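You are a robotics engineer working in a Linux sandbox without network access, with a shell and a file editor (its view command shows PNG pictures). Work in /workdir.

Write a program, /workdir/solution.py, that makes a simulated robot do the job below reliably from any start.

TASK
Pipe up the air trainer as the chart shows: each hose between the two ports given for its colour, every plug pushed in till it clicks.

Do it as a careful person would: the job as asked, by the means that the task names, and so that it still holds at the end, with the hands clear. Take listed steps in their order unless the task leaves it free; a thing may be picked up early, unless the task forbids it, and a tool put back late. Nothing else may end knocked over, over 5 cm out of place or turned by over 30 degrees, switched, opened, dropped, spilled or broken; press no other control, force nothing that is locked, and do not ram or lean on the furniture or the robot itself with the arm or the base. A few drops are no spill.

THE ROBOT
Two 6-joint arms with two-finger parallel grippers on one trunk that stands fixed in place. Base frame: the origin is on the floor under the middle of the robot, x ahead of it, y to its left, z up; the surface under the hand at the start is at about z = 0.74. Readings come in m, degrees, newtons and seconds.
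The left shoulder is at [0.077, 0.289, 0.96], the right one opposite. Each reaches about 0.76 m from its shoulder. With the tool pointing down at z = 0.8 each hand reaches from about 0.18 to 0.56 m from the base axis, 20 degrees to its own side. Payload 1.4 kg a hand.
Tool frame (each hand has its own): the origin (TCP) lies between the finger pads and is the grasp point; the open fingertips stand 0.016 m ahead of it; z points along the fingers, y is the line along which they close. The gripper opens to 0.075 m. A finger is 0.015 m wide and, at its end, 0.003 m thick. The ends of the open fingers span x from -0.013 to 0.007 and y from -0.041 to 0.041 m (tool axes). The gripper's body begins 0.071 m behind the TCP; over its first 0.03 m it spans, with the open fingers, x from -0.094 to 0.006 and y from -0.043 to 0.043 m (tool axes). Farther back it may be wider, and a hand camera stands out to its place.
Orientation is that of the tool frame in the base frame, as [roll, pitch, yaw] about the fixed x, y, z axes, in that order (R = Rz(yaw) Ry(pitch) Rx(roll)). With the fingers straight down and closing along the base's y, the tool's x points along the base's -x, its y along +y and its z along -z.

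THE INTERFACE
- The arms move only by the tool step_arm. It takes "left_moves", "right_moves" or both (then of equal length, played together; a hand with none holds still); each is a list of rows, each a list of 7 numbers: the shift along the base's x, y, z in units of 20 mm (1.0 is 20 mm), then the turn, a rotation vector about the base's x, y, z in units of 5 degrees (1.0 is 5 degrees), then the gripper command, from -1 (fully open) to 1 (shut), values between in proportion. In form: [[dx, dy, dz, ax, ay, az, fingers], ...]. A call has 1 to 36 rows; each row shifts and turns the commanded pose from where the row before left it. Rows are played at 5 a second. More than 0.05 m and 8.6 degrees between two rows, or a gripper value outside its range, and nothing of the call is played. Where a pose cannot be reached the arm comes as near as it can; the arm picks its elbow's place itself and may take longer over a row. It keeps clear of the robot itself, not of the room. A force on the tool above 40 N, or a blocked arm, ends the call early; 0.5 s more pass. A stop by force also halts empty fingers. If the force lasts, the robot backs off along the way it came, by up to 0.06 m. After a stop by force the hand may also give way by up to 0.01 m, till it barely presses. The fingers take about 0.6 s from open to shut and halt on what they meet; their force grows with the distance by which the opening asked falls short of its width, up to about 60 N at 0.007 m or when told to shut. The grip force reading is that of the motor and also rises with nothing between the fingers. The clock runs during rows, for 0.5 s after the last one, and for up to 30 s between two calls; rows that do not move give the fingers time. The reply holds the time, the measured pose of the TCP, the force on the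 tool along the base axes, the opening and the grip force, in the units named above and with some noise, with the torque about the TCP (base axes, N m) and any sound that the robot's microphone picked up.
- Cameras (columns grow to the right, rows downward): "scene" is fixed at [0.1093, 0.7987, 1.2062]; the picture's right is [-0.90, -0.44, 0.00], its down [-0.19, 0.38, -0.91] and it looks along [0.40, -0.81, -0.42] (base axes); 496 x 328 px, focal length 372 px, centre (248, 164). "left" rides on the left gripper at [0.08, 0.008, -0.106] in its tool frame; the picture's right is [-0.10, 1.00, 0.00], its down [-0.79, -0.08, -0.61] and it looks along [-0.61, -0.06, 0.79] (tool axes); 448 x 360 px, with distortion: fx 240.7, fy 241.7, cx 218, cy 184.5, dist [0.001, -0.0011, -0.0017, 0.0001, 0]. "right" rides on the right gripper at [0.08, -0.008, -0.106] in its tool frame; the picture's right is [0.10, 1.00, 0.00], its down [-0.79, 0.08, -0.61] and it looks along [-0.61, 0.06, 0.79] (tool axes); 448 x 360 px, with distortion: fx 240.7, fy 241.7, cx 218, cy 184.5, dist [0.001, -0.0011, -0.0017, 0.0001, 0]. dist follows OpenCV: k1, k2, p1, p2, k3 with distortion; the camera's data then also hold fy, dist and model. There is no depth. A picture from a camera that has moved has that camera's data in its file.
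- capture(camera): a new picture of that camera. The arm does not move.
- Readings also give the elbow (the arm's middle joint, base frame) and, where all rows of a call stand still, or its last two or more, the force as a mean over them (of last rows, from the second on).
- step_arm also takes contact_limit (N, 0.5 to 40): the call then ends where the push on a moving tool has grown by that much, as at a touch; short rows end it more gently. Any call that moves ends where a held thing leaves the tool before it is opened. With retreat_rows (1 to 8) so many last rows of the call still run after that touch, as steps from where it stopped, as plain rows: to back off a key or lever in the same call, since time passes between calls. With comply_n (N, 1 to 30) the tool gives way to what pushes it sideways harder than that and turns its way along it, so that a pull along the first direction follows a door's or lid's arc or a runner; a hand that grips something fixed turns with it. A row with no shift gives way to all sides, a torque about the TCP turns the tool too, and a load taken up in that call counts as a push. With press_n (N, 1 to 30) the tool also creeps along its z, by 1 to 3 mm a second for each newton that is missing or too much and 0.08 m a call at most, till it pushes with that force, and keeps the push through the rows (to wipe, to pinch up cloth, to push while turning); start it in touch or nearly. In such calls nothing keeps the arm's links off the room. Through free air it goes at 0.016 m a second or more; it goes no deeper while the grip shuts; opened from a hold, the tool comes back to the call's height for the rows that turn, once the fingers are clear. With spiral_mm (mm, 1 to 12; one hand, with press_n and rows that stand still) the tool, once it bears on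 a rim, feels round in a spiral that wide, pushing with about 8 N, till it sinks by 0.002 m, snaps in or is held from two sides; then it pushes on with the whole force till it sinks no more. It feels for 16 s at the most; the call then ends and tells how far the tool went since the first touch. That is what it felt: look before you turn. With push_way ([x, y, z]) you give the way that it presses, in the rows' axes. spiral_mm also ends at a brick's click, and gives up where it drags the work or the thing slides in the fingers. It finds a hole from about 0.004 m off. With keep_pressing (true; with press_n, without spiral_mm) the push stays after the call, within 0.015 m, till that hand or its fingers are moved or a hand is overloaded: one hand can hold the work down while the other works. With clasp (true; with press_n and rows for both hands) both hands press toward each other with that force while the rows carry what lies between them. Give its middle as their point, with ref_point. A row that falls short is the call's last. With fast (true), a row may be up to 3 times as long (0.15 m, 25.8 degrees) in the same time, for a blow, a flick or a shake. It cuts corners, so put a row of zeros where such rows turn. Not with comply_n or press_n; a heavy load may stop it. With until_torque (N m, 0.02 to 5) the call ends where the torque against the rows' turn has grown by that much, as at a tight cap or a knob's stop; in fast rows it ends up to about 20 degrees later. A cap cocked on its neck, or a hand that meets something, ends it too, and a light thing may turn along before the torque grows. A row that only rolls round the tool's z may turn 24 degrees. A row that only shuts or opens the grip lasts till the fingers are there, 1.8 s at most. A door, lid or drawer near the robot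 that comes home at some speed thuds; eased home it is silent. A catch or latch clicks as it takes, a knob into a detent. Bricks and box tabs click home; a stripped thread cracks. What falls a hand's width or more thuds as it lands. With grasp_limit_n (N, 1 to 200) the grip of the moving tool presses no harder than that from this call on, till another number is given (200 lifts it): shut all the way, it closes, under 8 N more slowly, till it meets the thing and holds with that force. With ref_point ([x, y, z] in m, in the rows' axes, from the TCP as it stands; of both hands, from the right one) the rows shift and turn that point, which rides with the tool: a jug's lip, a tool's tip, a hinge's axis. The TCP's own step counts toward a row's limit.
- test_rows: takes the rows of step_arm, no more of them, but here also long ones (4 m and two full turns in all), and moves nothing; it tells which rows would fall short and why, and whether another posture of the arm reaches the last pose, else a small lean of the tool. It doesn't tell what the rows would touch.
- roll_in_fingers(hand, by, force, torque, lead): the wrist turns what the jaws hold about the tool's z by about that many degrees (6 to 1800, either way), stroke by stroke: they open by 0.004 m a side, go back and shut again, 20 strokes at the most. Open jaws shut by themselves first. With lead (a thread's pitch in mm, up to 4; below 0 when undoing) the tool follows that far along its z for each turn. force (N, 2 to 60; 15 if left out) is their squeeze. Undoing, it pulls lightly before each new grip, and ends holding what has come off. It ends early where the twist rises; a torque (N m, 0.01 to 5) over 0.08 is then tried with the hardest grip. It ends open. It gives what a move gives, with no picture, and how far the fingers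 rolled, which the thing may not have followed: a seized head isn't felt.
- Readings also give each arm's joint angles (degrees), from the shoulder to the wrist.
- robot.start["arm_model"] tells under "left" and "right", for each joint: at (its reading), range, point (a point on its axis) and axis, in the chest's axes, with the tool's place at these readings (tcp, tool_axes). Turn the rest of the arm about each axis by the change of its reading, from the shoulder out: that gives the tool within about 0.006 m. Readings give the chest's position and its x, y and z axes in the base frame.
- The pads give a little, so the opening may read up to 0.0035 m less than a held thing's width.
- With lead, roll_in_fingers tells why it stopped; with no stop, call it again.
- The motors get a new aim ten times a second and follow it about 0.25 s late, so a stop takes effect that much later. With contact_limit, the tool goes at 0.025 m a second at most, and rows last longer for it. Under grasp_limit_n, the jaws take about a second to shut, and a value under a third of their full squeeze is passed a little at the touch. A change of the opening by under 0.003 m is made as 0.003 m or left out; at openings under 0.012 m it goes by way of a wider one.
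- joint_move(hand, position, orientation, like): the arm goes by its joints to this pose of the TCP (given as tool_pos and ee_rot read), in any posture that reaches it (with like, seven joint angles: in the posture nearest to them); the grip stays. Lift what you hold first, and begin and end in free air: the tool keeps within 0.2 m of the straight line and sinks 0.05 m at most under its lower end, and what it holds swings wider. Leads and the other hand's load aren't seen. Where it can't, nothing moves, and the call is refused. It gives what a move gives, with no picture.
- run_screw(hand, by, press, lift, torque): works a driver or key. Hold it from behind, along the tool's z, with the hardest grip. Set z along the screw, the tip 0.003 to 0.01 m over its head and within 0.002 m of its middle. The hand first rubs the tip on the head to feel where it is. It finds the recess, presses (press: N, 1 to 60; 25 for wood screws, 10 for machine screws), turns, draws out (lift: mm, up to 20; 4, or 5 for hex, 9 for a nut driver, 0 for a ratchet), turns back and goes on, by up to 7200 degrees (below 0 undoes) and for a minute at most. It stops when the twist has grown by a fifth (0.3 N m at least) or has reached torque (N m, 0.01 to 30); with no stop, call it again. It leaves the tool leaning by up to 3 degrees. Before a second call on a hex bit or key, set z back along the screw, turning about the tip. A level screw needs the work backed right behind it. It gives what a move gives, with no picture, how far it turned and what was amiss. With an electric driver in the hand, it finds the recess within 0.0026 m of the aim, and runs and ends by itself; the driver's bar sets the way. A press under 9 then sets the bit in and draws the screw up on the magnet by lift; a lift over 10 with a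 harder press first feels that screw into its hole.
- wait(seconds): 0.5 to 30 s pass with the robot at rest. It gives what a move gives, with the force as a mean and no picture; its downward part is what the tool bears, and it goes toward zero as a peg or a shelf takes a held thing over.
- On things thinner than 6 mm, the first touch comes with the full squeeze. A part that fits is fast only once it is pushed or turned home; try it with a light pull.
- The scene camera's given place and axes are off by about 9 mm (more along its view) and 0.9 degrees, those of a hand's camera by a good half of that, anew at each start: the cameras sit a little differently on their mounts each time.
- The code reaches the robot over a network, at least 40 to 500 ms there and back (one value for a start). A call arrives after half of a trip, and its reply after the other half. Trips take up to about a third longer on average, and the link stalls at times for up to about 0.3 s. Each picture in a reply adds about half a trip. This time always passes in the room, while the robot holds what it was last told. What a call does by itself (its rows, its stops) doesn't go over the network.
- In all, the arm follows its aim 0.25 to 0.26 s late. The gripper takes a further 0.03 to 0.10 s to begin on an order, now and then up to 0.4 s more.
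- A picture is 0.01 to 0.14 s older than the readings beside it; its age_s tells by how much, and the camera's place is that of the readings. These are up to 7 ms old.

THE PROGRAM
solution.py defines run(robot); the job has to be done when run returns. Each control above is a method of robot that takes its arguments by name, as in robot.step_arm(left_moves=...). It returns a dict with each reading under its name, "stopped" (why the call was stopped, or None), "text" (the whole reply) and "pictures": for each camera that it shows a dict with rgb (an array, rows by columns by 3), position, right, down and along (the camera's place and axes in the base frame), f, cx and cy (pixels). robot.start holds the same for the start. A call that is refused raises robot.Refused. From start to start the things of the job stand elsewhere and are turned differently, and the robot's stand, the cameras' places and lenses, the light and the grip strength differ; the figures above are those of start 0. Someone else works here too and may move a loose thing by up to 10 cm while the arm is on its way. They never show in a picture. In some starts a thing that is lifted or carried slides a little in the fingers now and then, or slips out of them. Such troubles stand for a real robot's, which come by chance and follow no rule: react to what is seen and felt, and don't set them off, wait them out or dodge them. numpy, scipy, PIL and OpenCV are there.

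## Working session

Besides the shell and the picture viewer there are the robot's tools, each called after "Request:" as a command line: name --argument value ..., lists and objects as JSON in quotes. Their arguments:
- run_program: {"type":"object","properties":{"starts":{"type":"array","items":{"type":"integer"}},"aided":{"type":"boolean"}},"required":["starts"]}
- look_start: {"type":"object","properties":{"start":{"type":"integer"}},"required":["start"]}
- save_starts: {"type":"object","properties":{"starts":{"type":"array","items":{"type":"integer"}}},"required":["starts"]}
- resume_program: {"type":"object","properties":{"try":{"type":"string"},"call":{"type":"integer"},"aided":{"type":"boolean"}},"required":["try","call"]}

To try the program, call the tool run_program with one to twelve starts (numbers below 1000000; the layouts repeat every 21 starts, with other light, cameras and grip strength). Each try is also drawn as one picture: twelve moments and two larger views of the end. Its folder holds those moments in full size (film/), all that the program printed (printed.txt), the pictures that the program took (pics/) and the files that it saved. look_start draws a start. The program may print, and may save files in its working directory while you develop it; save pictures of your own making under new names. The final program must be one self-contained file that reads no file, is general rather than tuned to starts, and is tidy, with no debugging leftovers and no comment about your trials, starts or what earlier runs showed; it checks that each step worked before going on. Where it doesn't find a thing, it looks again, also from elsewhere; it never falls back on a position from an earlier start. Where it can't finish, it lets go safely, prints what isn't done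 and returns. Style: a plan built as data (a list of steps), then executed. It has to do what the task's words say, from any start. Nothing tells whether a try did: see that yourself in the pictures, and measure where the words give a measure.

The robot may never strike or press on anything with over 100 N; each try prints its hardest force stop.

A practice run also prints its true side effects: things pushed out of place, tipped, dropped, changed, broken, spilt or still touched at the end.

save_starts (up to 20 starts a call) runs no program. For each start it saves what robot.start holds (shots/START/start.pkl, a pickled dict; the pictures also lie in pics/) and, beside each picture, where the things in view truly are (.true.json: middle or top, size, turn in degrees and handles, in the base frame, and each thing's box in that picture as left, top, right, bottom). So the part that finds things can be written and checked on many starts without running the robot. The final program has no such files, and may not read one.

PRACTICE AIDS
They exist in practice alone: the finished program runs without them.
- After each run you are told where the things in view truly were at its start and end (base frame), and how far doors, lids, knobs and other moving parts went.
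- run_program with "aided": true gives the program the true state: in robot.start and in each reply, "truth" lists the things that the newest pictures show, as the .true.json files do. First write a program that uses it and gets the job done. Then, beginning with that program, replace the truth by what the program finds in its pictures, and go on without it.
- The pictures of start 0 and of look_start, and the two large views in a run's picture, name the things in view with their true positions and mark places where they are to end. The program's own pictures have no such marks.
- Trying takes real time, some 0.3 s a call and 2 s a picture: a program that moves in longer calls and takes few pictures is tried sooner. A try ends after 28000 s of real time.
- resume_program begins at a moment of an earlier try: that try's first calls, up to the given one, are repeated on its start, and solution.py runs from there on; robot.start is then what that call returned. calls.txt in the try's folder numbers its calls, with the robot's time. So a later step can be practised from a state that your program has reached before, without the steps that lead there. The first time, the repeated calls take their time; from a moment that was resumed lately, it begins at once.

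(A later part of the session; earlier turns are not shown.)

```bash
        pickle.dump([dict(i=i, side=s, pic=r['pictures'][s], gap=v.gap, cam=pr(v.camera), truth=r.get('truth'), held=pr(h), mount=pr(m), board=pr(b), trainer=pr(v.trainer), who=w, colour=c) for i, s, v, r, h, m, b, w, c in VIEWS], open('views.pkl', 'wb'))
        pickle.dump([(n, kw, {k: v for k, v in r.items() if k != 'pictures'}) if i else (n, kw, r) for i, (n, kw, r) in enumerate(SPY.log)], open('log.pkl', 'wb'))
        print(OUT[-1])
E
python3 - <<'E'
s=open('/workdir/dev/lib.py').read()
s=s.replace("v.raw=d['pic']['rgb']; out[d['i']]=v","v.raw=d['pic']['rgb']; out[d['i']]=v\n        for k in ('held','mount','board','trainer'): setattr(v,k,d.get(k) and Pose(*d[k]))\n        v.who=d.get('who'); v.colour=d.get('colour'); v.side=d['side']; v.i=d['i']")
open('/workdir/dev/lib.py','w').write(s)
E
./build.sh dev/debug.py
cat > dev/t_plan.py <<'E'
exec(open('/workdir/dev/lib.py').read()); load_src(globals())
import types
s=pickle.load(open('shots/0/start.pkl','rb'))
job=Job(types.SimpleNamespace(start=s)); rig=job.rig
print(in_fingers(52,.009,.037).p, angle_of(in_fingers(52,.009,.037)), squeezed(in_fingers(52,.009,.037)).p, upright(in_fingers(52,.009,.037),[0,0,0],0).p)
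for y0 in (-0.05,0.0,0.05,0.1):
    job.rig.estimate[1]=y0; job.seated={}
    print('y0',y0)
    for colour,ports in CHART.items():
        for h in job.hands: h.held=in_fingers(52,.009,.037)
        for k,(port,side) in enumerate(ports.items()):
            h=job.hands[side=='right']; o=job.other(h); t=time.time()
            az=job.approach(h,port); pose=upright(h.held,job.port(port),az)
            txt='%s %s az %d free %.0f room %.0f steep %s'%(port,side,az,1e3*job.clearance(pose,.03),rig.joints(h,pose)[1],[round(rig.joints(h,upright(in_fingers(a,.004,.04),job.port(port),az))[1]) for a in (22,30,40)])
            if k==0:
                sb=job.standby(o,pose+UP*.008,colour); txt+=' standby %s az %.0f apart %.0f clear %.0f room %.0f %.0f'%((sb.p-pose.p).round(3),azimuth(sb.R[:,2]),1e3*hands_apart(sb,pose),1e3*job.clearance(sb+UP*-.03,.02),rig.joints(o,sb)[1],rig.joints(o,sb+UP*.08)[1])
            print('  ',txt,'%.1fs'%(time.time()-t))
            job.seated[port]=colour
for colour in CHART:
    h,o=job.hands; hp=job.holding_pose(h,colour); spot=job.hang_spot()
    print(colour,hp.p.round(3),rig.joints(h,hp)[1].round())
    for az in (90,80,70,40,30,20):
        R=tool(az,48); pose=Pose(spot-R@[.018,0,.12],R); print('    az',az,rig.joints(o,pose)[1].round(),round(1e3*hands_apart(pose,hp)),end='')
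    print(); R=tool(72,80); p=Pose(spot,R); print('   release',rig.joints(o,p)[1].round(),rig.joints(o,p+heading(72)*-.05)[1].round(),hands_apart(p,hp).round(3), 'take',hands_apart(upright(o.held,spot-UP*.032,50),hp).round(3))
ab=job.abreast(); print(hands_apart(*[v[0] for v in ab.values()]),[rig.joints(h,v[0])[1] for h,v in ab.items()])
E
python3 dev/t_plan.py
```

```text
[0.02361544 0.         0.02987157] 52.0 [0.02361544 0.         0.02987157] [-0.009  0.     0.037]
y0 -0.05
   main valve PILOT left az -40 free 24 room 69 steep [-40, -6, 35] standby [-0.034 -0.149  0.075] az 25 apart 76 clear 76 room 65 72 0.1s
   button OUT right az 40 free 24 room 52 steep [52, 66, 67] 0.0s
   main valve IN right az 40 free 24 room 71 steep [9, 42, 71] standby [-0.034  0.152  0.075] az -25 apart 78 clear 71 room 76 70 0.1s
   supply A left az -40 free 24 room 68 steep [25, 53, 72] 0.0s
   main valve OUT right az 40 free 24 room 66 steep [26, 53, 71] standby [-0.057  0.142  0.075] az -40 apart 80 clear 40 room 80 68 0.1s
   cylinder IN left az -28 free 24 room 70 steep [-28, 4, 44] 0.0s
   button IN right az 32 free 24 room 66 steep [40, 59, 78] standby [-0.086  0.104  0.075] az -55 apart 69 clear 96 room 38 52 0.1s
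   supply B left az -40 free 24 room 48 steep [54, 67, 63] 0.0s
y0 0.0
   main valve PILOT left az -40 free 24 room 74 steep [-16, 17, 58] standby [-0.034 -0.149  0.075] az 25 apart 76 clear 76 room 68 72 0.1s
   button OUT right az 40 free 24 room 59 steep [48, 63, 75] 0.0s
   main valve IN right az 40 free 24 room 75 steep [-10, 23, 64] standby [-0.034  0.152  0.075] az -25 apart 78 clear 71 room 70 71 0.1s
   supply A left az -40 free 24 room 63 steep [37, 54, 69] 0.0s
   main valve OUT right az 40 free 24 room 71 steep [11, 43, 71] standby [-0.057  0.142  0.075] az -40 apart 80 clear 40 room 73 70 0.1s
   cylinder IN left az -28 free 24 room 74 steep [7, 40, 71] 0.0s
   button IN right az 32 free 24 room 77 steep [8, 41, 72] standby [-0.086  0.104  0.075] az -55 apart 69 clear 96 room 38 52 0.1s
   supply B left az -40 free 24 room 46 steep [55, 68, 59] 0.0s
y0 0.05
   main valve PILOT left az -40 free 24 room 72 steep [4, 37, 70] standby [-0.034 -0.149  0.075] az 25 apart 76 clear 76 room 74 70 0.1s
   button OUT right az 40 free 24 room 68 steep [34, 58, 78] 0.0s
   main valve IN right az 40 free 24 room 70 steep [-33, 1, 42] standby [-0.034  0.152  0.075] az -25 apart 78 clear 71 room 66 72 0.1s
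   supply A left az -40 free 24 room 58 steep [40, 54, 66] 0.0s
   main valve OUT right az 40 free 24 room 75 steep [-8, 25, 66] standby [-0.057  0.142  0.075] az -40 apart 80 clear 40 room 67 70 0.1s
   cylinder IN left az -28 free 24 room 67 steep [40, 58, 77] 0.0s
   button IN right az 32 free 24 room 71 steep [-27, 6, 46] standby [-0.086  0.104  0.075] az -55 apart 69 clear 96 room 40 45 0.1s
   supply B left az -40 free 24 room 46 steep [55, 67, 58] 0.0s
y0 0.1
   main valve PILOT left az -40 free 24 room 68 steep [21, 52, 72] standby [-0.034 -0.149  0.075] az 25 apart 76 clear 76 room 81 68 0.1s
   button OUT right az 40 free 24 room 77 steep [2, 36, 71] 0.0s
   main valve IN right az 40 free 24 room 65 steep [-59, -25, 16] standby [-0.034  0.152  0.075] az -25 apart 78 clear 71 room 63 71 0.1s
   supply A left az -40 free 24 room 54 steep [39, 52, 62] 0.0s
   main valve OUT right az 40 free 24 room 71 steep [-30, 3, 44] standby [-0.057  0.142  0.075] az -40 apart 80 clear 40 room 64 67 0.1s
   cylinder IN left az -28 free 24 room 58 steep [49, 64, 73] 0.0s
   button IN right az 32 free 24 room 57 steep [-64, -32, 8] standby [-0.086  0.104  0.075] az -55 apart 69 clear 96 room 40 40 0.1s
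   supply B left az -40 free 24 room 47 steep [54, 64, 59] 0.0s
red [0.345 0.032 1.105] 56.0
    az 90 42.0 67    az 80 51.0 62    az 70 55.0 57    az 40 47.0 39    az 30 50.0 31    az 20 54.0 25
   release 23.0 21.0 0.116 take 0.073
blue [0.345 0.032 1.203] 55.0
    az 90 42.0 124    az 80 51.0 120    az 70 55.0 117    az 40 47.0 106    az 30 50.0 103    az 20 54.0 100
   release 23.0 21.0 0.21 take 0.152
yellow [0.345 0.032 1.103] 56.0
    az 90 42.0 66    az 80 51.0 62    az 70 55.0 56    az 40 47.0 38    az 30 50.0 30    az 20 54.0 23
   release 23.0 21.0 0.114 take 0.07
green [0.345 0.032 1.083] 51.0
    az 90 42.0 65    az 80 51.0 61    az 70 55.0 55    az 40 47.0 34    az 30 50.0 22    az 20 54.0 11
   release 23.0 21.0 0.096 take 0.052
0.08435423984966905 [np.float64(46.35224973179615), np.float64(46.34862515393335)]
```

```bash
cd /workdir && ls && wc -l src/*.py dev/*.py && cat build.sh && cat src/g_job.py
```

```text
build.sh
dev
old
pics
runs
shots
solution.py
src
start0
tmp
tools_montage.py
v.sh
    81 src/a_geom.py
    55 src/b_arm.py
   164 src/c_view.py
    45 src/d_board.py
   126 src/e_plug.py
   207 src/f_rig.py
   487 src/g_job.py
    40 dev/ba0.py
    40 dev/ba1.py
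    82 dev/base.py
    34 dev/cal_board.py
   102 dev/debug.py
    19 dev/e1.py
    22 dev/e2.py
    30 dev/e3.py
    20 dev/e4.py
    32 dev/e5.py
    11 dev/e6.py
    31 dev/e7.py
    27 dev/e8.py
    49 dev/e9.py
    65 dev/kin.py
    30 dev/lib.py
     1 dev/model0.py
    19 dev/reach.py
    16 dev/reach2.py
    24 dev/replay.py
    14 dev/t.py
    21 dev/t_board.py
    34 dev/t_cal.py
    37 dev/t_cal2.py
    14 dev/t_hang.py
    25 dev/t_plan.py
    25 dev/t_plug.py
    10 dev/t_reach3.py
    32 dev/t_tips.py
    10 dev/t_v.py
  2081 total
#!/bin/bash
# build.sh [debug files...]
cat src/*.py "$@" > solution.py
python3 -m pyflakes solution.py 2>/dev/null; python3 -c "compile(open('solution.py').read(),'s','exec')"

# ---------------------------------------------------------------- the job

# The chart: each hose's two ports in the order of plugging, with the hand that has the easier way to each.
CHART = {"red": {"main valve PILOT": "left", "button OUT": "right"},
         "blue": {"main valve IN": "right", "supply A": "left"},
         "yellow": {"main valve OUT": "right", "cylinder IN": "left"},
         "green": {"button IN": "right", "supply B": "left"}}
GRASP_GAP = 0.030
HOVER = 0.045  # of the fingertips over a lying plug, for a last look
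TRAVEL = 0.22  # height over the table for moves across it
INWARD = 52  # how far the hands turn toward each other when they work together

Grasp = namedtuple("Grasp", "merit hand plug lean turn")


def hose_length(colour):
    """Between its plugs: the ports' distance and the two bends."""
    return norm(np.subtract(*(PORTS[port] for port in CHART[colour]))) + 0.17


def ready(hand):
    """Whether the hand holds a plug in a way that lets it plug it in."""
    return hand.held is not None and 20 < angle_of(hand.held) < 68


class Job:
    def __init__(self, robot):
        self.rig = Rig(robot)
        self.hands = self.rig.hands
        self.seated = {}
        self.loose = {colour: [] for colour in CHART}

    @property
    def table(self):
        return self.rig.estimate[2]

    def port(self, name):
        return self.rig.board()(PORTS[name])

    def other(self, hand):
        return self.hands[hand is self.hands[0]]

    def open_ports(self, colour):
        return [port for port in CHART[colour] if port not in self.seated]

    # ------------------------------------------------------------ room to move

    def clearance(self, pose, gap, apart=None):
        """Least distance from a hand at this pose to the trainer and the plugs, but for the plug apart."""
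        points, radii = hand_points(gap)
        points = pose(points)
        boxes = np.array(TRAINER.bounds + [PORTS[port] + [[-0.008, -0.008, 0], [0.008, 0.008, 0.07]]
                                           for port in self.seated])
        local = self.rig.board().inv()(points)[:, None]
        distance = norm(np.maximum(np.maximum(boxes[:, 0] - local, local - boxes[:, 1]), 0)).min(1)
        for plug in sum(self.loose.values(), []):
            if plug is not apart:
                beads = plug(np.outer(np.linspace(0.005, 0.04, 6), UP))
                distance = np.minimum(distance, norm(points[:, None] - beads).min(1) - PLUG_RADIUS)
        return (distance - radii).min()

    def travel(self, hand, pose, gap):
        """Takes an empty hand to a true pose; the other hand makes way first."""
        other = self.other(hand)
        if other.held is None and other.read.p[1] * other.outward < 0.3 and norm(other.read.p - pose.p) < 0.6:
            self.park(other)
        self.cross(hand, pose, gap)

    def cross(self, hand, pose, gap):
        """Up, across and down; the fingers move only once they are clear."""
        rig, now = self.rig, self.rig.true(hand)
        way = [rig.raised(hand, end, self.table + TRAVEL) for end in (now, pose)] + [pose]
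        if now.p[2] < self.table + 0.15:
            lift = now + UP * 0.03
            rig.go({hand: [lift] * bool(rig.joints(hand, lift)[1] > 0) + [way.pop(0)]})
        hand.asked = gap
        rig.go({hand: way})

    def park(self, hand):
        spot = hand.arm.base + [0.24, 0.06 * hand.outward, 0]
        self.cross(hand, Pose(np.r_[spot[:2], self.table + 0.26], tool(hand.radial(spot), 20)), 0.02)

    # ------------------------------------------------------------ looking

    def look(self, hand):
        """A picture, which also renews what is known of the loose plugs in it."""
        view = self.rig.look(hand)
        for colour, known in self.loose.items():
            found = [plug for plug in lying_plugs(view, colour, self.table + PLUG_RADIUS) if self.on_table(view, plug)]
            self.loose[colour] = found + [
                plug for plug in known if all(norm(plug.p - new.p) > 0.02 for new in found)
                and not view.shows(view.pixels(view.camera.inv()(plug([[0, 0, 0], [0, 0, 0.06]]))), 15).all()]
        return view

    def on_table(self, view, plug):
        """Tells a plug on the table from the trainer's coloured parts, the plugs in it and the chart."""
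        board = self.rig.board().inv()
        eye, middle = board(view.camera.p), board(plug(MIDDLE))
        way = unit(middle - eye)
        sleeves = np.array([PORTS[port] + UP * z - eye for port in self.seated for z in (0.01, 0.025, 0.04)] + [UP])
        return (middle[0] < 0.11 and TRAINER.first_hit(eye, way[None])[0] < 0
                and norm(np.cross(sleeves, way)).min() > 0.012)

    def viewpoint(self, hand, spot):
        """A pose from which the hand's camera has this spot of the table in the clear part of its picture."""
        az = hand.radial(spot)
        poses = [Pose(np.r_[spot[:2], self.table + 0.2] - heading(az) * back, tool(az, lean))
                 for back, lean in ((0, 0), (0.02, 5), (0.04, 12), (0.07, 20), (0.11, 28), (0.15, 35))]
        return next((pose for pose in poses if self.rig.joints(hand, pose)[1] > 4), None)

    def search(self, colour):
        """Looks over the table till a plug of that colour is found that a hand can take."""
        board = self.rig.board()
        spots = [board([x, y * side, 0]) for x, y in ((-0.12, 0.36), (0.02, 0.33), (-0.06, 0.5), (-0.2, 0.15))
                 for side in (1, -1)]
        for spot in spots:
            if self.grasps(colour):
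                return
            hand = min(self.hands, key=lambda hand: norm(spot - hand.arm.base))
            pose = self.viewpoint(hand, spot)
            if pose:
                self.travel(hand, pose, 0.004)
                self.look(hand)
        if not self.grasps(colour):
            raise Trouble(f"no {colour} plug is to be seen that a hand can take")

    def find_trainer(self):
        rig = self.rig
        for shift in (0.05, -0.05, 0.15, -0.15):
            hand = self.hands[shift < 0]
            spot = np.array([0.46, shift, self.table + 0.22])
            self.travel(hand, Pose(spot, tool(hand.radial(spot) / 2, 22)), 0.004)
            view = rig.capture(hand)
            blobs, _, stats, centres = cv2.connectedComponentsWithStats(np.uint8(tint(view.rgb, "teal") > 0.45))
            guesses = []
            for index in np.argsort(-stats[1:, 4])[:3] + 1:
                ray = view.camera.R @ view.rays(centres[index])
                button = view.camera.p + ray * (self.table + BUTTON[2] - view.camera.p[2]) / ray[2]
                turns = rotv(np.outer(np.radians([0, -12, 12, -24, 24]), UP))
                guesses += [view.camera.inv() * Pose(button - R @ BUTTON, R) for R in turns if 0.25 < button[0] < 0.7]
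            fit = fit_trainer(view, guesses, 12)
            if fit and fit.share > 0.75 and fit.count > 400:
                seen = view.camera * fit.pose
                rig.estimate[[0, 1, 3]] = *seen.p[:2], np.radians(azimuth(seen.R[:, 0]))
                rig.sight(hand, view, fit)
                if view.trainer:
                    return
        raise Trouble("the trainer is not to be seen")

    def calibrate(self, side):
        """Finds the open fingertips in the hand's own picture, over the bare table before the trainer."""
        rig, hand = self.rig, self.hands[side == "right"]
        for y in (0.16, 0.1, 0.22, 0.28):
            spot = np.array([0.3, y * hand.outward, self.table + 0.12])
            self.travel(hand, Pose(spot, tool(hand.radial(spot), -15)), WIDE)
            view = self.look(hand)
            tips = TIP + np.outer([-1, 1], [0, hand.gap / 2 + 0.0015, 0])
            seen = [fingertip(view, near) for near in view.pixels(rig.mount(hand).inv()(tips))]
            if all(tip is not None for tip in seen) and rig.learn(
                    lambda x: (view.pixels(rig.mount(hand, x).inv()(tips)) - seen).ravel(), np.eye(4) * 0.4 ** 2):
                break
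        else:
            raise Trouble(f"the {side} fingertips are not to be seen")
        for x, y, lean in ((-0.06, 0.13, 15), (-0.06, 0.33, 12)):
            spot = rig.board()([x, y * hand.outward, 0.2])
            self.travel(hand, Pose(spot, tool(hand.radial(spot), lean)), 0.004)
            self.look(hand)

    # ------------------------------------------------------------ taking a hose from the table

    def grasp_pose(self, plug, lean, turn):
        """The fingertips on the table astride the sleeve; turn is 0 or 180, for a hand turned end for end."""
        az = azimuth(plug.R[:, 2])
        R = tool(az + turn, lean)
        tcp = plug(MIDDLE) - R @ FINGER_END.mean(0)
        return Pose(np.r_[tcp[:2], self.table - (FINGER_END @ R[2]).min()], R)

    def rate(self, hand, plug, lean, turn):
        """A grasp with its merit, which is above zero where the hand reaches it and has room."""
        pose = self.grasp_pose(plug, lean, turn)
        room = min(self.rig.joints(hand, pose + UP * z)[1] for z in (0, HOVER))
        merit = min(room - 2, 12) / 12
        if merit > 0:
            merit = min(merit, (self.clearance(pose, GRASP_GAP, plug) - 0.001) / 0.012)
        return Grasp(merit, hand, plug, lean, turn)

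    def grasps(self, colour):
        """The ways to take a lying plug of that colour, best first."""
        grasps = [self.rate(hand, plug, lean, turn) for plug in self.loose[colour] for hand in self.hands
                  for lean in (-20, -10, 0, 10, 20, 30) for turn in (0, 180)]
        return sorted((g for g in grasps if g.merit > 0), key=lambda g: g.lean / 100 + g.turn / 200 - g.merit)

    def pick_up(self, colour):
        if not self.open_ports(colour) or any(hand.held for hand in self.hands):
            return
        self.search(colour)
        rig, (_, hand, known, lean, turn) = self.rig, self.grasps(colour)[0]
        self.travel(hand, self.grasp_pose(known, lean, turn) + UP * HOVER, GRASP_GAP)
        self.look(hand)
        plug = min(self.loose[colour], key=lambda new: norm(new.p - known.p), default=None)
        if plug is None or norm(plug.p - known.p) > 0.025 or self.rate(hand, plug, lean, turn).merit < -0.15:
            raise Trouble(f"the {colour} plug does not lie as expected")
        pose = self.grasp_pose(plug, lean, turn)
        rig.adjust(hand, pose + UP * 0.018, 0.0015)
        self.touch_down(hand, pose)
        self.loose[colour] = []
        self.close_on(hand, plug, colour)
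        now = rig.true(hand)
        high = self.holding_pose(hand, colour)
        spot = np.r_[now.p[:2], high.p[2]]
        spot += (hand.arm.base - spot) * [1, 1, 0] * max(0, 1 - 0.4 / norm((spot - hand.arm.base)[:2]))
        rig.go({hand: [rig.raised(hand, now, now.p[2] + 0.04), Pose(spot, tool(hand.radial(spot), 70))]}, 0.6)

    def touch_down(self, hand, pose):
        """Lowers the hand till the fingertips meet the table, which they should at this pose."""
        for _ in range(3):
            drop = self.rig.true(hand).p[2] - pose.p[2] + 0.006
            count = int(drop / 0.004) + 1
            self.rig.play({hand: [hand.aim + UP * -drop * (k + 1) / count for k in range(count)]}, contact_limit=7)
            if self.rig.true(hand).p[2] < pose.p[2] + 0.004:
                return
        raise Trouble("the fingers met something above the table")

    def close_on(self, hand, plug, colour):
        held = squeezed(self.rig.true(hand).inv() * plug)
        self.rig.grip(hand, 0)
        if not 0.011 < hand.gap < 0.017:
            self.rig.grip(hand, GRASP_GAP)
            raise Trouble(f"the fingers missed the {colour} plug")
        hand.held = held

    def check_hold(self, hand, view, colour):
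        """Puts the held plug's pose right along its axis by the picture."""
        shift = hand.held and sleeve_start(view, self.rig.mount(hand).inv() * hand.held, colour)
        if shift is None:
            raise Trouble(f"the {colour} plug is not in the fingers")
        hand.held += hand.held.R[:, 2] * shift

    # ------------------------------------------------------------ taking a hanging plug

    def hang_spot(self):
        """Where a plug is made to hang: before the trainer, between the hands."""
        return np.array([self.rig.estimate[0] - 0.16, 0, self.table + 0.145])

    def holding_pose(self, hand, colour):
        """The pose from which the hose's other plug hangs at the spot."""
        az = -INWARD * hand.outward
        R = tool(az, 70)
        drop = hose_length(colour) - 0.01 - 0.05 * (R @ hand.held.R)[2, 2]
        return Pose(self.hang_spot() + UP * drop - heading(az) * 0.04, R)

    def abreast(self):
        """Both hands side by side, each with its plug."""
        spots = [self.hang_spot() + [0, 0.07 * hand.outward, 0.12] for hand in self.hands]
        return {hand: [Pose(spot, tool(-INWARD * hand.outward, 60))] for hand, spot in zip(self.hands, spots)}

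    def hand_over(self, colour):
        """Gives each hand a plug, held ready for plugging in: each in turn takes the one that hangs from the other."""
        for _ in range(3):
            if len(self.open_ports(colour)) < 2 or all(map(ready, self.hands)):
                return
            holder = max(self.hands, key=lambda hand: ready(hand) + (hand.held is not None))
            taker = self.other(holder)
            if holder.held is None:
                raise Trouble(f"the {colour} hose was dropped")
            if taker.held:
                self.let_hang(holder, taker, colour)
            else:
                self.rig.go({holder: [self.holding_pose(holder, colour)]}, 0.4)
            self.take_hanging(taker, colour)
        raise Trouble(f"the {colour} plugs cannot be taken the right way")

    def let_hang(self, holder, hand, colour):
        """The holder rises while the hand lowers its plug to where it will hang, and lets go of it there."""
        rig, ways, az = self.rig, self.abreast(), -(INWARD + 20) * hand.outward
        R = tool(az, np.clip(angle_of(hand.held), 60, 80))
        ways[holder].append(self.holding_pose(holder, colour))
        ways[hand].append(Pose(self.hang_spot() + UP * 0.005 - R @ hand.held(MIDDLE), R))
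        rig.go(ways, 0.6)
        rig.grip(hand, WIDE)
        rig.go({hand: [rig.true(hand) + heading(az) * -0.05]}, 0.6)

    def watch(self, hand, spot, azimuths):
        """A picture of a spot from the side, from the first of these azimuths that leaves the hand room."""
        rig = self.rig
        for az in azimuths:
            for lean in (48, 40, 56):
                R = tool(-az * hand.outward, lean)
                pose = Pose(spot - R @ [0.018, 0, 0.12], R)
                if rig.joints(hand, pose)[1] > 5 and hands_apart(pose, rig.true(self.other(hand))) > 0.035:
                    hand.asked = 0.004
                    rig.go({hand: [pose]})
                    return rig.look(hand)
        raise Trouble("there is no room to look at the hanging plug")

    def at_rest(self, hand, view, colour):
        """A picture like this one, taken once nothing of that colour swings in it any more."""
        for _ in range(12):
            self.rig.wait(0.5)
            before, view = view, self.rig.capture(hand)
            change = cv2.GaussianBlur(tint(view.rgb, colour) - tint(before.rgb, colour), (0, 0), 2.5)
            if np.abs(change).max() < 0.2:
                break
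            self.rig.wait(1.5)
        return view

    def side_grasp(self, hand, plug):
        """The best tool pose for taking a hanging plug: within reach, and with the palm clear of the hose above."""
        rig, options = self.rig, []
        hose = plug([0, 0, 0.07]) + UP * 0.075
        for az in np.arange(-10.0, 101, 5):
            forward = unit(np.cross(heading(90 - az * hand.outward), plug.R[:, 2]))
            frame = Pose(plug.p, np.c_[forward, np.cross(plug.R[:, 2], forward), plug.R[:, 2]])
            for angle in (52, 58, 64):
                pose = frame * in_fingers(angle, 0.009, 0.037).inv()
                back = pose + forward * -0.05
                room = min(rig.joints(hand, each)[1] for each in (pose, back))
                if room > 4 and hands_apart(pose, rig.true(self.other(hand))) > 0.025:
                    palm = dot(hose - pose([-0.094, 0, -0.071]), forward)
                    aside = abs(dot(hose - pose.p, pose.R[:, 1]))
                    options.append((max(0, 0.008 - palm) / 0.002 + aside / 0.02 + (angle - 52) / 10
                                    + abs(az - 50) / 80 + max(0, 12 - room) / 6, pose, back))
        if not options:
            raise Trouble("the hanging plug cannot be reached")
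        return min(options, key=lambda option: option[0])[1:]

    def take_hanging(self, hand, colour):
        rig, spot = self.rig, self.hang_spot()
        views = [self.at_rest(hand, self.watch(hand, spot, (80, 70, 90)), colour), self.watch(hand, spot, (20, 30, 40))]
        plug = next(iter(plugs_near(views, colour, spot, (0.08, 0.08, 0.07))), None)
        if plug is None:
            raise Trouble(f"the hanging {colour} plug is not to be seen")
        pose, back = self.side_grasp(hand, plug)
        hand.asked = 0.065
        rig.go({hand: [Pose(back.p + unit(back.p - pose.p) * 0.02 + UP * 0.03, back.R), back]}, 0.8)
        moved = fit_plug(views + [rig.look(hand)], colour, plug, FREE)
        if moved is None:
            raise Trouble(f"the hanging {colour} plug has moved")
        rig.adjust(hand, pose + (moved(MIDDLE) - plug(MIDDLE)), 0.0015)
        self.close_on(hand, moved, colour)
        self.check_hold(hand, rig.capture(hand), colour)

    # ------------------------------------------------------------ plugging in

    def approach(self, hand, port):
        """The azimuth from which the hand has most room at this port."""
        options = []
        for az in np.arange(-80.0, 81, 4):
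            pose = upright(hand.held, self.port(port) - UP * 0.01, az)
            room = min(self.rig.joints(hand, pose + UP * z)[1] for z in (0, 0.1))
            free = min(self.clearance(pose + UP * z, GRASP_GAP) for z in (0.012, 0.03)) if room > 8 else 0
            if free > 0.003:
                options.append((min(free, 0.022) / 0.022 - abs(az + 40 * hand.outward) / 150, az))
        if not options:
            raise Trouble(f"the {hand.side} hand has no room at {port}")
        return max(options)[1]

    def standby(self, hand, busy, colour):
        """Where a hand waits with its plug while the other one works at this pose."""
        options = []
        for way in range(100, 181, 10):
            for az in (25, 40, 55):
                tip = busy.p + heading(way * hand.outward) * min(0.15, hose_length(colour) - 0.13) + UP * 0.03
                pose = upright(hand.held, tip, -az * hand.outward)
                if self.rig.joints(hand, pose)[1] > 6:
                    options.append((min(self.clearance(pose + UP * -0.03, 0.02), 0.05)
                                    + min(hands_apart(pose, busy), 0.07), pose))
        if not options:
            raise Trouble(f"the {hand.side} hand cannot follow")
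        return max(options, key=lambda option: option[0])[1]

    def plug_in(self, colour, port):
        if port in self.seated:
            return
        rig, hand = self.rig, self.hands[CHART[colour][port] == "right"]
        other = self.other(hand)
        if not ready(hand):
            raise Trouble(f"the {colour} plug is not held ready")
        az = self.approach(hand, port)
        hover = upright(hand.held, self.port(port) + UP * 0.028 - heading(az) * 0.0035, az)
        if other.held:
            ways = self.abreast()
            standby = self.standby(other, hover + UP * -0.02, colour)
            ways[hand] += [hover + UP * 0.11, hover]
            ways[other] += [standby + UP * 0.08, standby]
        else:
            self.park(other)
            ways = {hand: [hover + UP * 0.05, hover]}
        rig.go(ways, 0.6)
        self.insert(hand, colour, port, az)
        self.seated[port] = colour
        rig.grip(hand, GRASP_GAP)
        now = rig.true(hand)
        rig.go({hand: [now + UP * 0.02, rig.raised(hand, now + heading(az) * -0.04, now.p[2] + 0.11)]}, 0.7)

    def line_up(self, hand, colour, port, az, offset):
        """Brings the plug's tip to an offset from the port."""
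        view = self.rig.look(hand)
        self.check_hold(hand, view, colour)
        self.rig.adjust(hand, upright(hand.held, self.port(port) + offset, az))
        return view.trainer

    def tip_offset(self, hand, view, port):
        """From the port to the held plug's tip, in the trainer's axes."""
        return view.trainer.inv()(self.rig.mount(hand).inv()(hand.held.p)) - PORTS[port]

    def feel_in(self, hand, height, az):
        """Rests the tip on the collar and weaves it forward till it drops; tells whether it did."""
        rig, start, level = self.rig, hand.aim + UP * -(height + 0.001), hand.read.p[2] - height
        forward, sideways = tool(az, 60)[:, 2], heading(az + 90)
        rig.play({hand: [start, rig.loaded(hand, start, 1)]})
        for first in range(0, 48, 12):
            if hand.read.p[2] < level - 0.003:
                return True
            weave = [start + forward * 0.0003 * k + sideways * 0.006 * np.sin(k * np.pi / 2)
                     for k in range(first + 1, first + 13)]
            if not rig.play({hand: [rig.loaded(hand, aim, 1) for aim in weave]}):
                break
        return hand.read.p[2] < level - 0.003

    def push(self, hand, R, forces):
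        """Pushes straight down with each force in turn, till the plug clicks; tells whether it did."""
        rig = self.rig
        for force in forces:
            if "snap" in rig.sounds:
                break
            aim = rig.loaded(hand, Pose(hand.read.p - UP * 0.002, R), force)
            aims = rig.rows({hand: [hand.arm.inverse(aim)[0]]}, 0.3)[hand]
            if not rig.play({hand: aims + [aim + R[:, 1] * w for w in (0.004, -0.004, 0)]}):
                break
        rig.play(rig.rows({hand: [hand.arm.inverse(Pose(hand.read.p, R))[0]]}, 0.6))
        return "snap" in rig.sounds

    def steepen(self, hand, colour, port, az):
        """Takes the plug, which stands in its port, again with steeper fingers: they can push harder."""
        rig = self.rig
        plug = Pose(np.r_[self.port(port)[:2], self.port(port)[2] - 0.009], np.eye(3))
        poses = [upright(in_fingers(angle, 0.004, 0.04), plug.p, az) for angle in (22, 26, 30, 35, 40)]
        pose = next((pose for pose in poses if rig.joints(hand, pose)[1] > 8), poses[-1])
        rig.grip(hand, 0.026)
        rig.adjust(hand, pose, 0.0015)
        self.close_on(hand, plug, colour)

    def insert(self, hand, colour, port, az):
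        rig, forward = self.rig, heading(az)
        for short in (0.0035, 0.007, 0):
            self.line_up(hand, colour, port, az, UP * 0.008 - forward * short)
            if not self.line_up(hand, colour, port, az, UP * 0.003 - forward * short):
                raise Trouble(f"{port} is not to be seen")
            rig.sounds, R = "", hand.aim.R
            if self.feel_in(hand, (rig.true(hand)(hand.held.p) - self.port(port))[2], az):
                view = rig.look(hand)
                if view.trainer and norm(self.tip_offset(hand, view, port)[:2]) < 0.006:
                    if self.push(hand, R, (6, 12)):
                        return
                    for _ in range(3):
                        self.steepen(hand, colour, port, az)
                        if self.push(hand, hand.aim.R, (10, 16, 22, 28, 34)):
                            return
                    break
            tip = rig.true(hand)(hand.held.p)
            rig.go({hand: [upright(hand.held, np.r_[tip[:2], self.port(port)[2] + 0.02], az)]}, 0.4)
        raise Trouble(f"the {colour} plug did not go into {port}")

    def finish(self):
        for hand in self.hands:
            self.park(hand)


# Stages of steps. A step that is done already passes at once, so a stage that meets trouble is begun again.
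PLAN = [[("find_trainer",)], [("calibrate", "left")], [("calibrate", "right")],
        *([("pick_up", colour), ("hand_over", colour), *(("plug_in", colour, port) for port in ports)]
          for colour, ports in CHART.items()),
        [("finish",)]]


def run(robot):
    job = Job(robot)
    for stage in PLAN:
        for attempt in range(6):
            try:
                for name, *arguments in stage:
                    getattr(job, name)(*arguments)
                break
            except (Trouble, robot.Refused) as trouble:
                print(trouble)
```

```bash
cd /workdir && cat src/a_geom.py src/b_arm.py src/f_rig.py
```

```text
from collections import namedtuple

import cv2
import numpy as np
from scipy import ndimage
from scipy.spatial.transform import Rotation

UP = np.array([0.0, 0.0, 1.0])


# ---------------------------------------------------------------- geometry

def rotv(v):
    return Rotation.from_rotvec(v).as_matrix()


def logr(R):
    return Rotation.from_matrix(R).as_rotvec()


def norm(v):
    return np.linalg.norm(v, axis=-1)


def unit(v):
    v = np.asarray(v, float)
    return v / norm(v)[..., None]


def dot(a, b):
    return (a * b).sum(-1)


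def wrap(a):
    return (a + np.pi) % (2 * np.pi) - np.pi


def heading(deg):
    """Level unit vector at that azimuth."""
    a = np.radians(deg)
    return np.stack([np.cos(a), np.sin(a), np.zeros_like(a)], -1)


def azimuth(v):
    return np.degrees(np.arctan2(v[..., 1], v[..., 0]))


def tool(az, lean):
    """Tool axes with the fingers leaning from straight down toward the azimuth az (degrees)."""
    return rotv(UP * np.radians(az)) @ rotv([0, -np.radians(lean), 0]) @ np.diag([-1.0, 1.0, -1.0])


class Pose:
    """A rigid frame: origin p and axes R."""

    def __init__(self, p, R):
        self.p, self.R = np.asarray(p, float), np.asarray(R, float)

    def __call__(self, points):
        return np.asarray(points) @ self.R.T + self.p

    def __mul__(self, other):
        return Pose(self(other.p), self.R @ other.R)

    def __add__(self, shift):
        return Pose(self.p + shift, self.R)

    def inv(self):
        return Pose(-self.R.T @ self.p, self.R.T)

    def nudged(self, step):
        """Shifted by step[:3] and turned by step[3:] in its own axes."""
        return self * Pose(step[:3], rotv(step[3:]))

    def offset_to(self, other):
        """The step that nudges this frame onto the other."""
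        return np.r_[self.R.T @ (other.p - self.p), logr(self.R.T @ other.R)]



ORIGIN = Pose(np.zeros(3), np.eye(3))

class Arm:
    """Kinematics of one arm, from the model that the robot gives at the start."""

    def __init__(self, start, side):
        model, used = start["arm_model"][side], [0, 1, 3, 4, 5, 6]
        chest = np.array(start["chest position"])
        self.home, self.limits = (np.radians(np.array(model[k])[used]) for k in ("at", "range"))
        self.points, self.axes = np.array(model["point"])[used] + chest, unit(np.array(model["axis"])[used])
        self.tool = Pose(model["tcp"] + chest, Rotation.from_matrix(np.array(model["tool_axes"]).T).as_matrix())
        P, A = self.points, self.axes
        wrist = P[4] + A[4] * dot(P[5] - P[4], A[4])
        self.wrist, self.base = self.tool.inv()(wrist), np.r_[P[0, :2], P[1, 2]]
        flat = [complex(dot(b - a, np.cross(A[1], UP)), b[2] - a[2])
                for a, b in zip([self.base, *P[1:4]], [*P[1:4], wrist])]
        self.shoulder, self.links = flat[0], np.abs(flat[1:])
        self.zero = self._angles(self.tool)[0]
        self.sign = np.array([np.sign(wrap(self._angles(self.forward(self.home + 0.05 * e))[0] - self.zero) @ e)
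                              for e in np.eye(6)])

    def _frames(self, q):
        frames = [ORIGIN]
        for point, R in zip(self.points, rotv(self.axes * (q - self.home)[:, None])):
            frames.append(frames[-1] * Pose(point - R @ point, R))
        return frames

    def forward(self, q):
        return self._frames(q)[-1] * self.tool

    def jacobian(self, q):
        frames = self._frames(q)
        tcp = frames[-1](self.tool.p)
        return np.array([np.r_[np.cross(f.R @ a, tcp - f(p)), f.R @ a]
                         for f, p, a in zip(frames, self.points, self.axes)]).T

    def _angles(self, pose):
        wrist = pose(self.wrist) - self.base
        out = heading(azimuth(wrist))
        z = pose.R[:, 2]
        yaw, pitch = np.arcsin(np.clip(dot(z, np.cross(UP, out)), -1, 1)), np.arctan2(z[2], dot(z, out))
        a, b, c = self.links
        v = dot(wrist, out) + 1j * wrist[2] - self.shoulder - c * np.exp(1j * pitch)
        upper = np.angle(v) + np.arccos(np.clip((a * a + abs(v) ** 2 - b * b) / (2 * a * abs(v)), -1, 1))
        fore = np.angle(v - a * np.exp(1j * upper))
        across = out * np.sin(pitch) - UP * np.cos(pitch)
        roll = np.arctan2(dot(np.cross(across, pose.R[:, 0]), z), dot(across, pose.R[:, 0]))
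        return np.array([np.radians(azimuth(wrist)), upper, fore - upper, pitch - fore, yaw, roll]), a + b - abs(v)

    def inverse(self, pose):
        """Joint angles for a tool pose, and the least room left: degrees to a limit, or mm to full stretch."""
        angles, spare = self._angles(pose)
        middle = self.limits.mean(1)
        q = middle + wrap(self.home + self.sign * (angles - self.zero) - middle)
        return q, min(np.degrees(np.abs(self.limits - middle[:, None])[:, 0] - np.abs(q - middle)).min(), spare * 1000)


# ---------------------------------------------------------------- the robot

TIP = np.array([0.005, 0, 0.016])  # the fingertips' corner that the hand's camera sees, in the tool frame
FINGER_END = np.array([[-0.013, 0, 0.016], [0.007, 0, 0.016]])
JOINT_STIFFNESS = np.array([300, 300, 300, 10, 10, 10])
WIDE = 0.075


class Trouble(Exception):
    """A step did not work out."""


class Hand:
    """One arm with its gripper and camera."""

    def __init__(self, start, side, slot):
        self.side, self.arm, self.slot = side, Arm(start, side), slot
        self.outward = 1 if side == "left" else -1
        self.held = None  # the pose, in the tool frame, of the plug between the fingers
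        self.note(start)
        self.aim, self.asked = self.read, self.gap
        self.mount = self.read.inv() * View(start["pictures"][side], self.gap).stated
        self.anchor = self.arm.jacobian(self.arm.inverse(Pose(self.arm.base + [0.3, 0, -0.1], tool(0, 0)))[0])[:3]

    def note(self, reply):
        turn = Rotation.from_euler("xyz", reply[self.side + "_ee_rot"], degrees=True)
        self.read = Pose(reply[self.side + "_tool_pos"], turn.as_matrix())
        self.gap = reply[self.side + "_opening"]
        if self.gap < 0.009:
            self.held = None

    def radial(self, point):
        return azimuth(point - self.arm.base)


class Rig:
    """Moves the hands to true poses, learning from its pictures how far the readings are off.

    The estimate holds the trainer's place and turn, then for each hand its joints' offsets, a shift of
    the whole arm and the error of the camera's mount.
    """

    def __init__(self, robot):
        self.robot, self.sounds = robot, ""
        self.hands = [Hand(robot.start, side, 4 + 15 * i) for i, side in enumerate(("left", "right"))]
        per_hand = np.r_[np.radians([0.4] * 3 + [3] * 3), [0.004] * 6, np.radians([0.4] * 3)]
        self.estimate = np.r_[0.53, 0, 0.74, 0, np.zeros(30)]
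        self.covariance = np.diag(np.r_[0.1, 0.1, 0.01, 0.3, per_hand, per_hand] ** 2)

    def board(self, estimate=None):
        x = self.estimate if estimate is None else estimate
        return Pose(x[:3], rotv(UP * x[3]))

    def true(self, hand, read=None, estimate=None):
        """Where the tool truly is at this reading."""
        x = (self.estimate if estimate is None else estimate)[hand.slot:]
        return hand.arm.forward(hand.arm.inverse(read or hand.read)[0] + x[:6]) + (x[6:9] - hand.anchor @ x[:6])

    def mount(self, hand, estimate=None):
        return hand.mount.nudged((self.estimate if estimate is None else estimate)[hand.slot + 9:hand.slot + 15])

    def joints(self, hand, pose):
        """The joint readings at which the tool truly has this pose, and the room left there."""
        x = self.estimate[hand.slot:]
        q, room = hand.arm.inverse(pose + (hand.anchor @ x[:6] - x[6:9]))
        q = q - x[:6]
        return q, min(room, np.degrees(min((q - hand.arm.limits[:, 0]).min(), (hand.arm.limits[:, 1] - q).min())))

    def learn(self, misfit, noise):
        """Kalman update that drives misfit(estimate) toward zero; a misfit far beyond belief is left out."""
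        now = misfit(self.estimate)
        H = np.array([(misfit(self.estimate + 1e-5 * e) - now) / 1e-5 for e in np.eye(len(self.estimate))]).T
        weight = np.linalg.inv(H @ self.covariance @ H.T + noise)
        if now @ weight @ now > 60:
            return False
        gain = self.covariance @ H.T @ weight
        self.estimate = self.estimate - gain @ now
        self.covariance = self.covariance - gain @ H @ self.covariance
        return True

    def capture(self, hand):
        view = View(self.robot.capture(camera=hand.side)["pictures"][hand.side], hand.gap)
        view.read = view.stated * hand.mount.inv()
        view.camera = self.true(hand, view.read) * self.mount(hand)
        view.trainer = None
        return view

    def sight(self, hand, view, fit):
        """Learns from the trainer's pose in a picture."""
        def misfit(x):
            return fit.pose.offset_to((self.true(hand, view.read, x) * self.mount(hand, x)).inv() * self.board(x))
        drift = np.zeros(len(self.estimate))
        drift[hand.slot + 3:hand.slot + 9] = [0.002] * 3 + [0.0007] * 3
        self.covariance += np.diag(drift ** 2)
        if self.learn(misfit, 9 * fit.covariance + np.diag(np.r_[[0.0003] * 3, [0.002] * 3] ** 2)):
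            view.camera, view.trainer = self.true(hand, view.read) * self.mount(hand), fit.pose

    def look(self, hand):
        view = self.capture(hand)
        fit = fit_trainer(view, [view.camera.inv() * self.board()], 36)
        if fit:
            self.sight(hand, view, fit)
        return view

    def play(self, aims, **options):
        """Commands the hands to their lists of poses, one a row; tells whether all rows were played."""
        for first in range(0, max(map(len, aims.values())), 36):
            ways = {hand: [hand.aim] + poses[first:first + 36] for hand, poses in aims.items()}
            rows = {hand.side + "_moves": [
                np.r_[(b.p - a.p) / 0.02, np.degrees(logr(b.R @ a.R.T)) / 5, 1 - 2 * hand.asked / WIDE].tolist()
                for a, b in zip(way, way[1:])] for hand, way in ways.items()}
            reply = self.note(self.robot.step_arm(**rows, **options))
            short = reply["stopped"] or "out of reach" in reply["text"]
            for hand, way in ways.items():
                hand.aim = hand.read if short else way[-1]
                if "row's line" in reply["text"]:
                    line = unit(way[-1].p - way[0].p)
                    hand.aim = way[-1] + line * dot(hand.read.p - way[-1].p, line)
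            if short:
                return False
        return True

    def note(self, reply):
        for hand in self.hands:
            hand.note(reply)
        self.sounds += " ".join(line for line in reply["text"].splitlines() if line.startswith("heard"))
        return reply

    def wait(self, seconds):
        self.note(self.robot.wait(seconds=seconds))

    def rows(self, ways, pace):
        """Commanded poses on the joints' straight ways through these joint readings; eased when the pace is slow."""
        ways = {hand: np.array([hand.arm.inverse(hand.aim)[0], *way]) for hand, way in ways.items()}
        legs = len(next(iter(ways.values()))) - 1

        def poses(hand, times):
            return [hand.arm.forward(q) for q in
                    np.array([np.interp(times, range(legs + 1), joint) for joint in ways[hand].T]).T]

        fine, cost = np.linspace(0, legs, 12 * legs + 1), 1e-6
        for hand in ways:
            way = poses(hand, fine)
            steps = np.array([a.offset_to(b) for a, b in zip(way, way[1:])])
            cost = np.maximum(cost, np.maximum(norm(steps[:, :3]) / 0.045, norm(steps[:, 3:]) / np.radians(7.7)))
        done = np.linspace(0, 1, int(cost.sum() / pace) + 2)[1:]
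        if pace < 0.65:
            done = done * done * (3 - 2 * done)
        times = np.interp(done * cost.sum(), np.r_[0, cost.cumsum()], fine)
        return {hand: poses(hand, times) for hand in ways}

    def go(self, ways, pace=1.0):
        """Moves the hands together through their lists of true poses."""
        solved = {hand: [self.joints(hand, pose) for pose in poses] for hand, poses in ways.items()}
        if min(room for way in solved.values() for _, room in way) < 0:
            raise Trouble("a pose is out of reach")
        aims = self.rows({hand: [q for q, _ in way] for hand, way in solved.items()}, pace)
        if not self.play({hand: way + way[-1:] for hand, way in aims.items()}):
            raise Trouble("an arm was stopped on its way")

    def adjust(self, hand, pose, tolerance=0.001):
        """Moves straight to a true pose close by, taking up what the soft joints leave."""
        for _ in range(3):
            now = self.true(hand)
            shift, turn = pose.p - now.p, logr(pose.R @ now.R.T)
            if norm(shift) < tolerance and norm(turn) < 0.015:
                return
            count = int(max(norm(shift) / 0.012, norm(turn) / 0.07)) + 1
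            aims = [Pose(hand.aim.p + shift * t, rotv(turn * t) @ hand.aim.R) for t in np.arange(1, count + 1) / count]
            if not self.play({hand: aims + aims[-1:]}):
                raise Trouble("an arm was stopped while it was lining up")

    def grip(self, hand, gap):
        hand.asked, hand.held = gap, None
        self.play({hand: [hand.aim] * 3})

    def loaded(self, hand, aim, force):
        """The command under which the soft joints, held at the aim, press straight down with this force."""
        q = hand.arm.inverse(aim)[0]
        return hand.arm.forward(q - force * hand.arm.jacobian(q)[2] / JOINT_STIFFNESS)

    def raised(self, hand, pose, height):
        """A pose above this one, leaning no more differently than the arm needs."""
        for turn in (0, 6, -6, 12, -12, 20, -20, 30, -30, 45):
            high = Pose(np.r_[pose.p[:2], max(pose.p[2], height)], pose.R @ rotv([0, -np.radians(turn), 0]))
            if self.joints(hand, high)[1] > 4:
                return high
        return Pose(np.r_[pose.p[:2], max(pose.p[2], height)], tool(hand.radial(pose.p), 30))


def hand_points(gap):
    """Spheres (centre in the tool frame, radius) that outline the fingers, the palm and the camera."""
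    spheres = [(0.08, 0, -0.106, 0.018)] + [(0.08 - 0.07 * t, 0, -0.106 - 0.02 * t, 0.005) for t in (0.3, 0.5, 0.7)]
    for t in np.linspace(0, 1, 11):
        for x, z in ((0.004, 0.016 - 0.087 * t), (-0.093 * t - 0.001, 0.016 - 0.071 * t)):
            spheres += [(x, s * (gap / 2 + w), z, 0) for s in (-1, 1) for w in (0, 0.003 + 0.028 * t ** 1.3)]
    spheres += [(x, y, z, 0) for x in (0.006, -0.094) for y in np.linspace(-0.05, 0.05, 9) for z in (-0.075, -0.1)]
    spheres += [(-0.044, 0, z, 0.045) for z in (-0.125, -0.166)]
    return np.array(spheres)[:, :3], np.array(spheres)[:, 3]


def hands_apart(one, other):
    """Least distance between two hands at these poses."""
    points, radii = hand_points(0.03)
    return (norm(one(points)[:, None] - other(points)) - radii - radii[:, None]).min()
```

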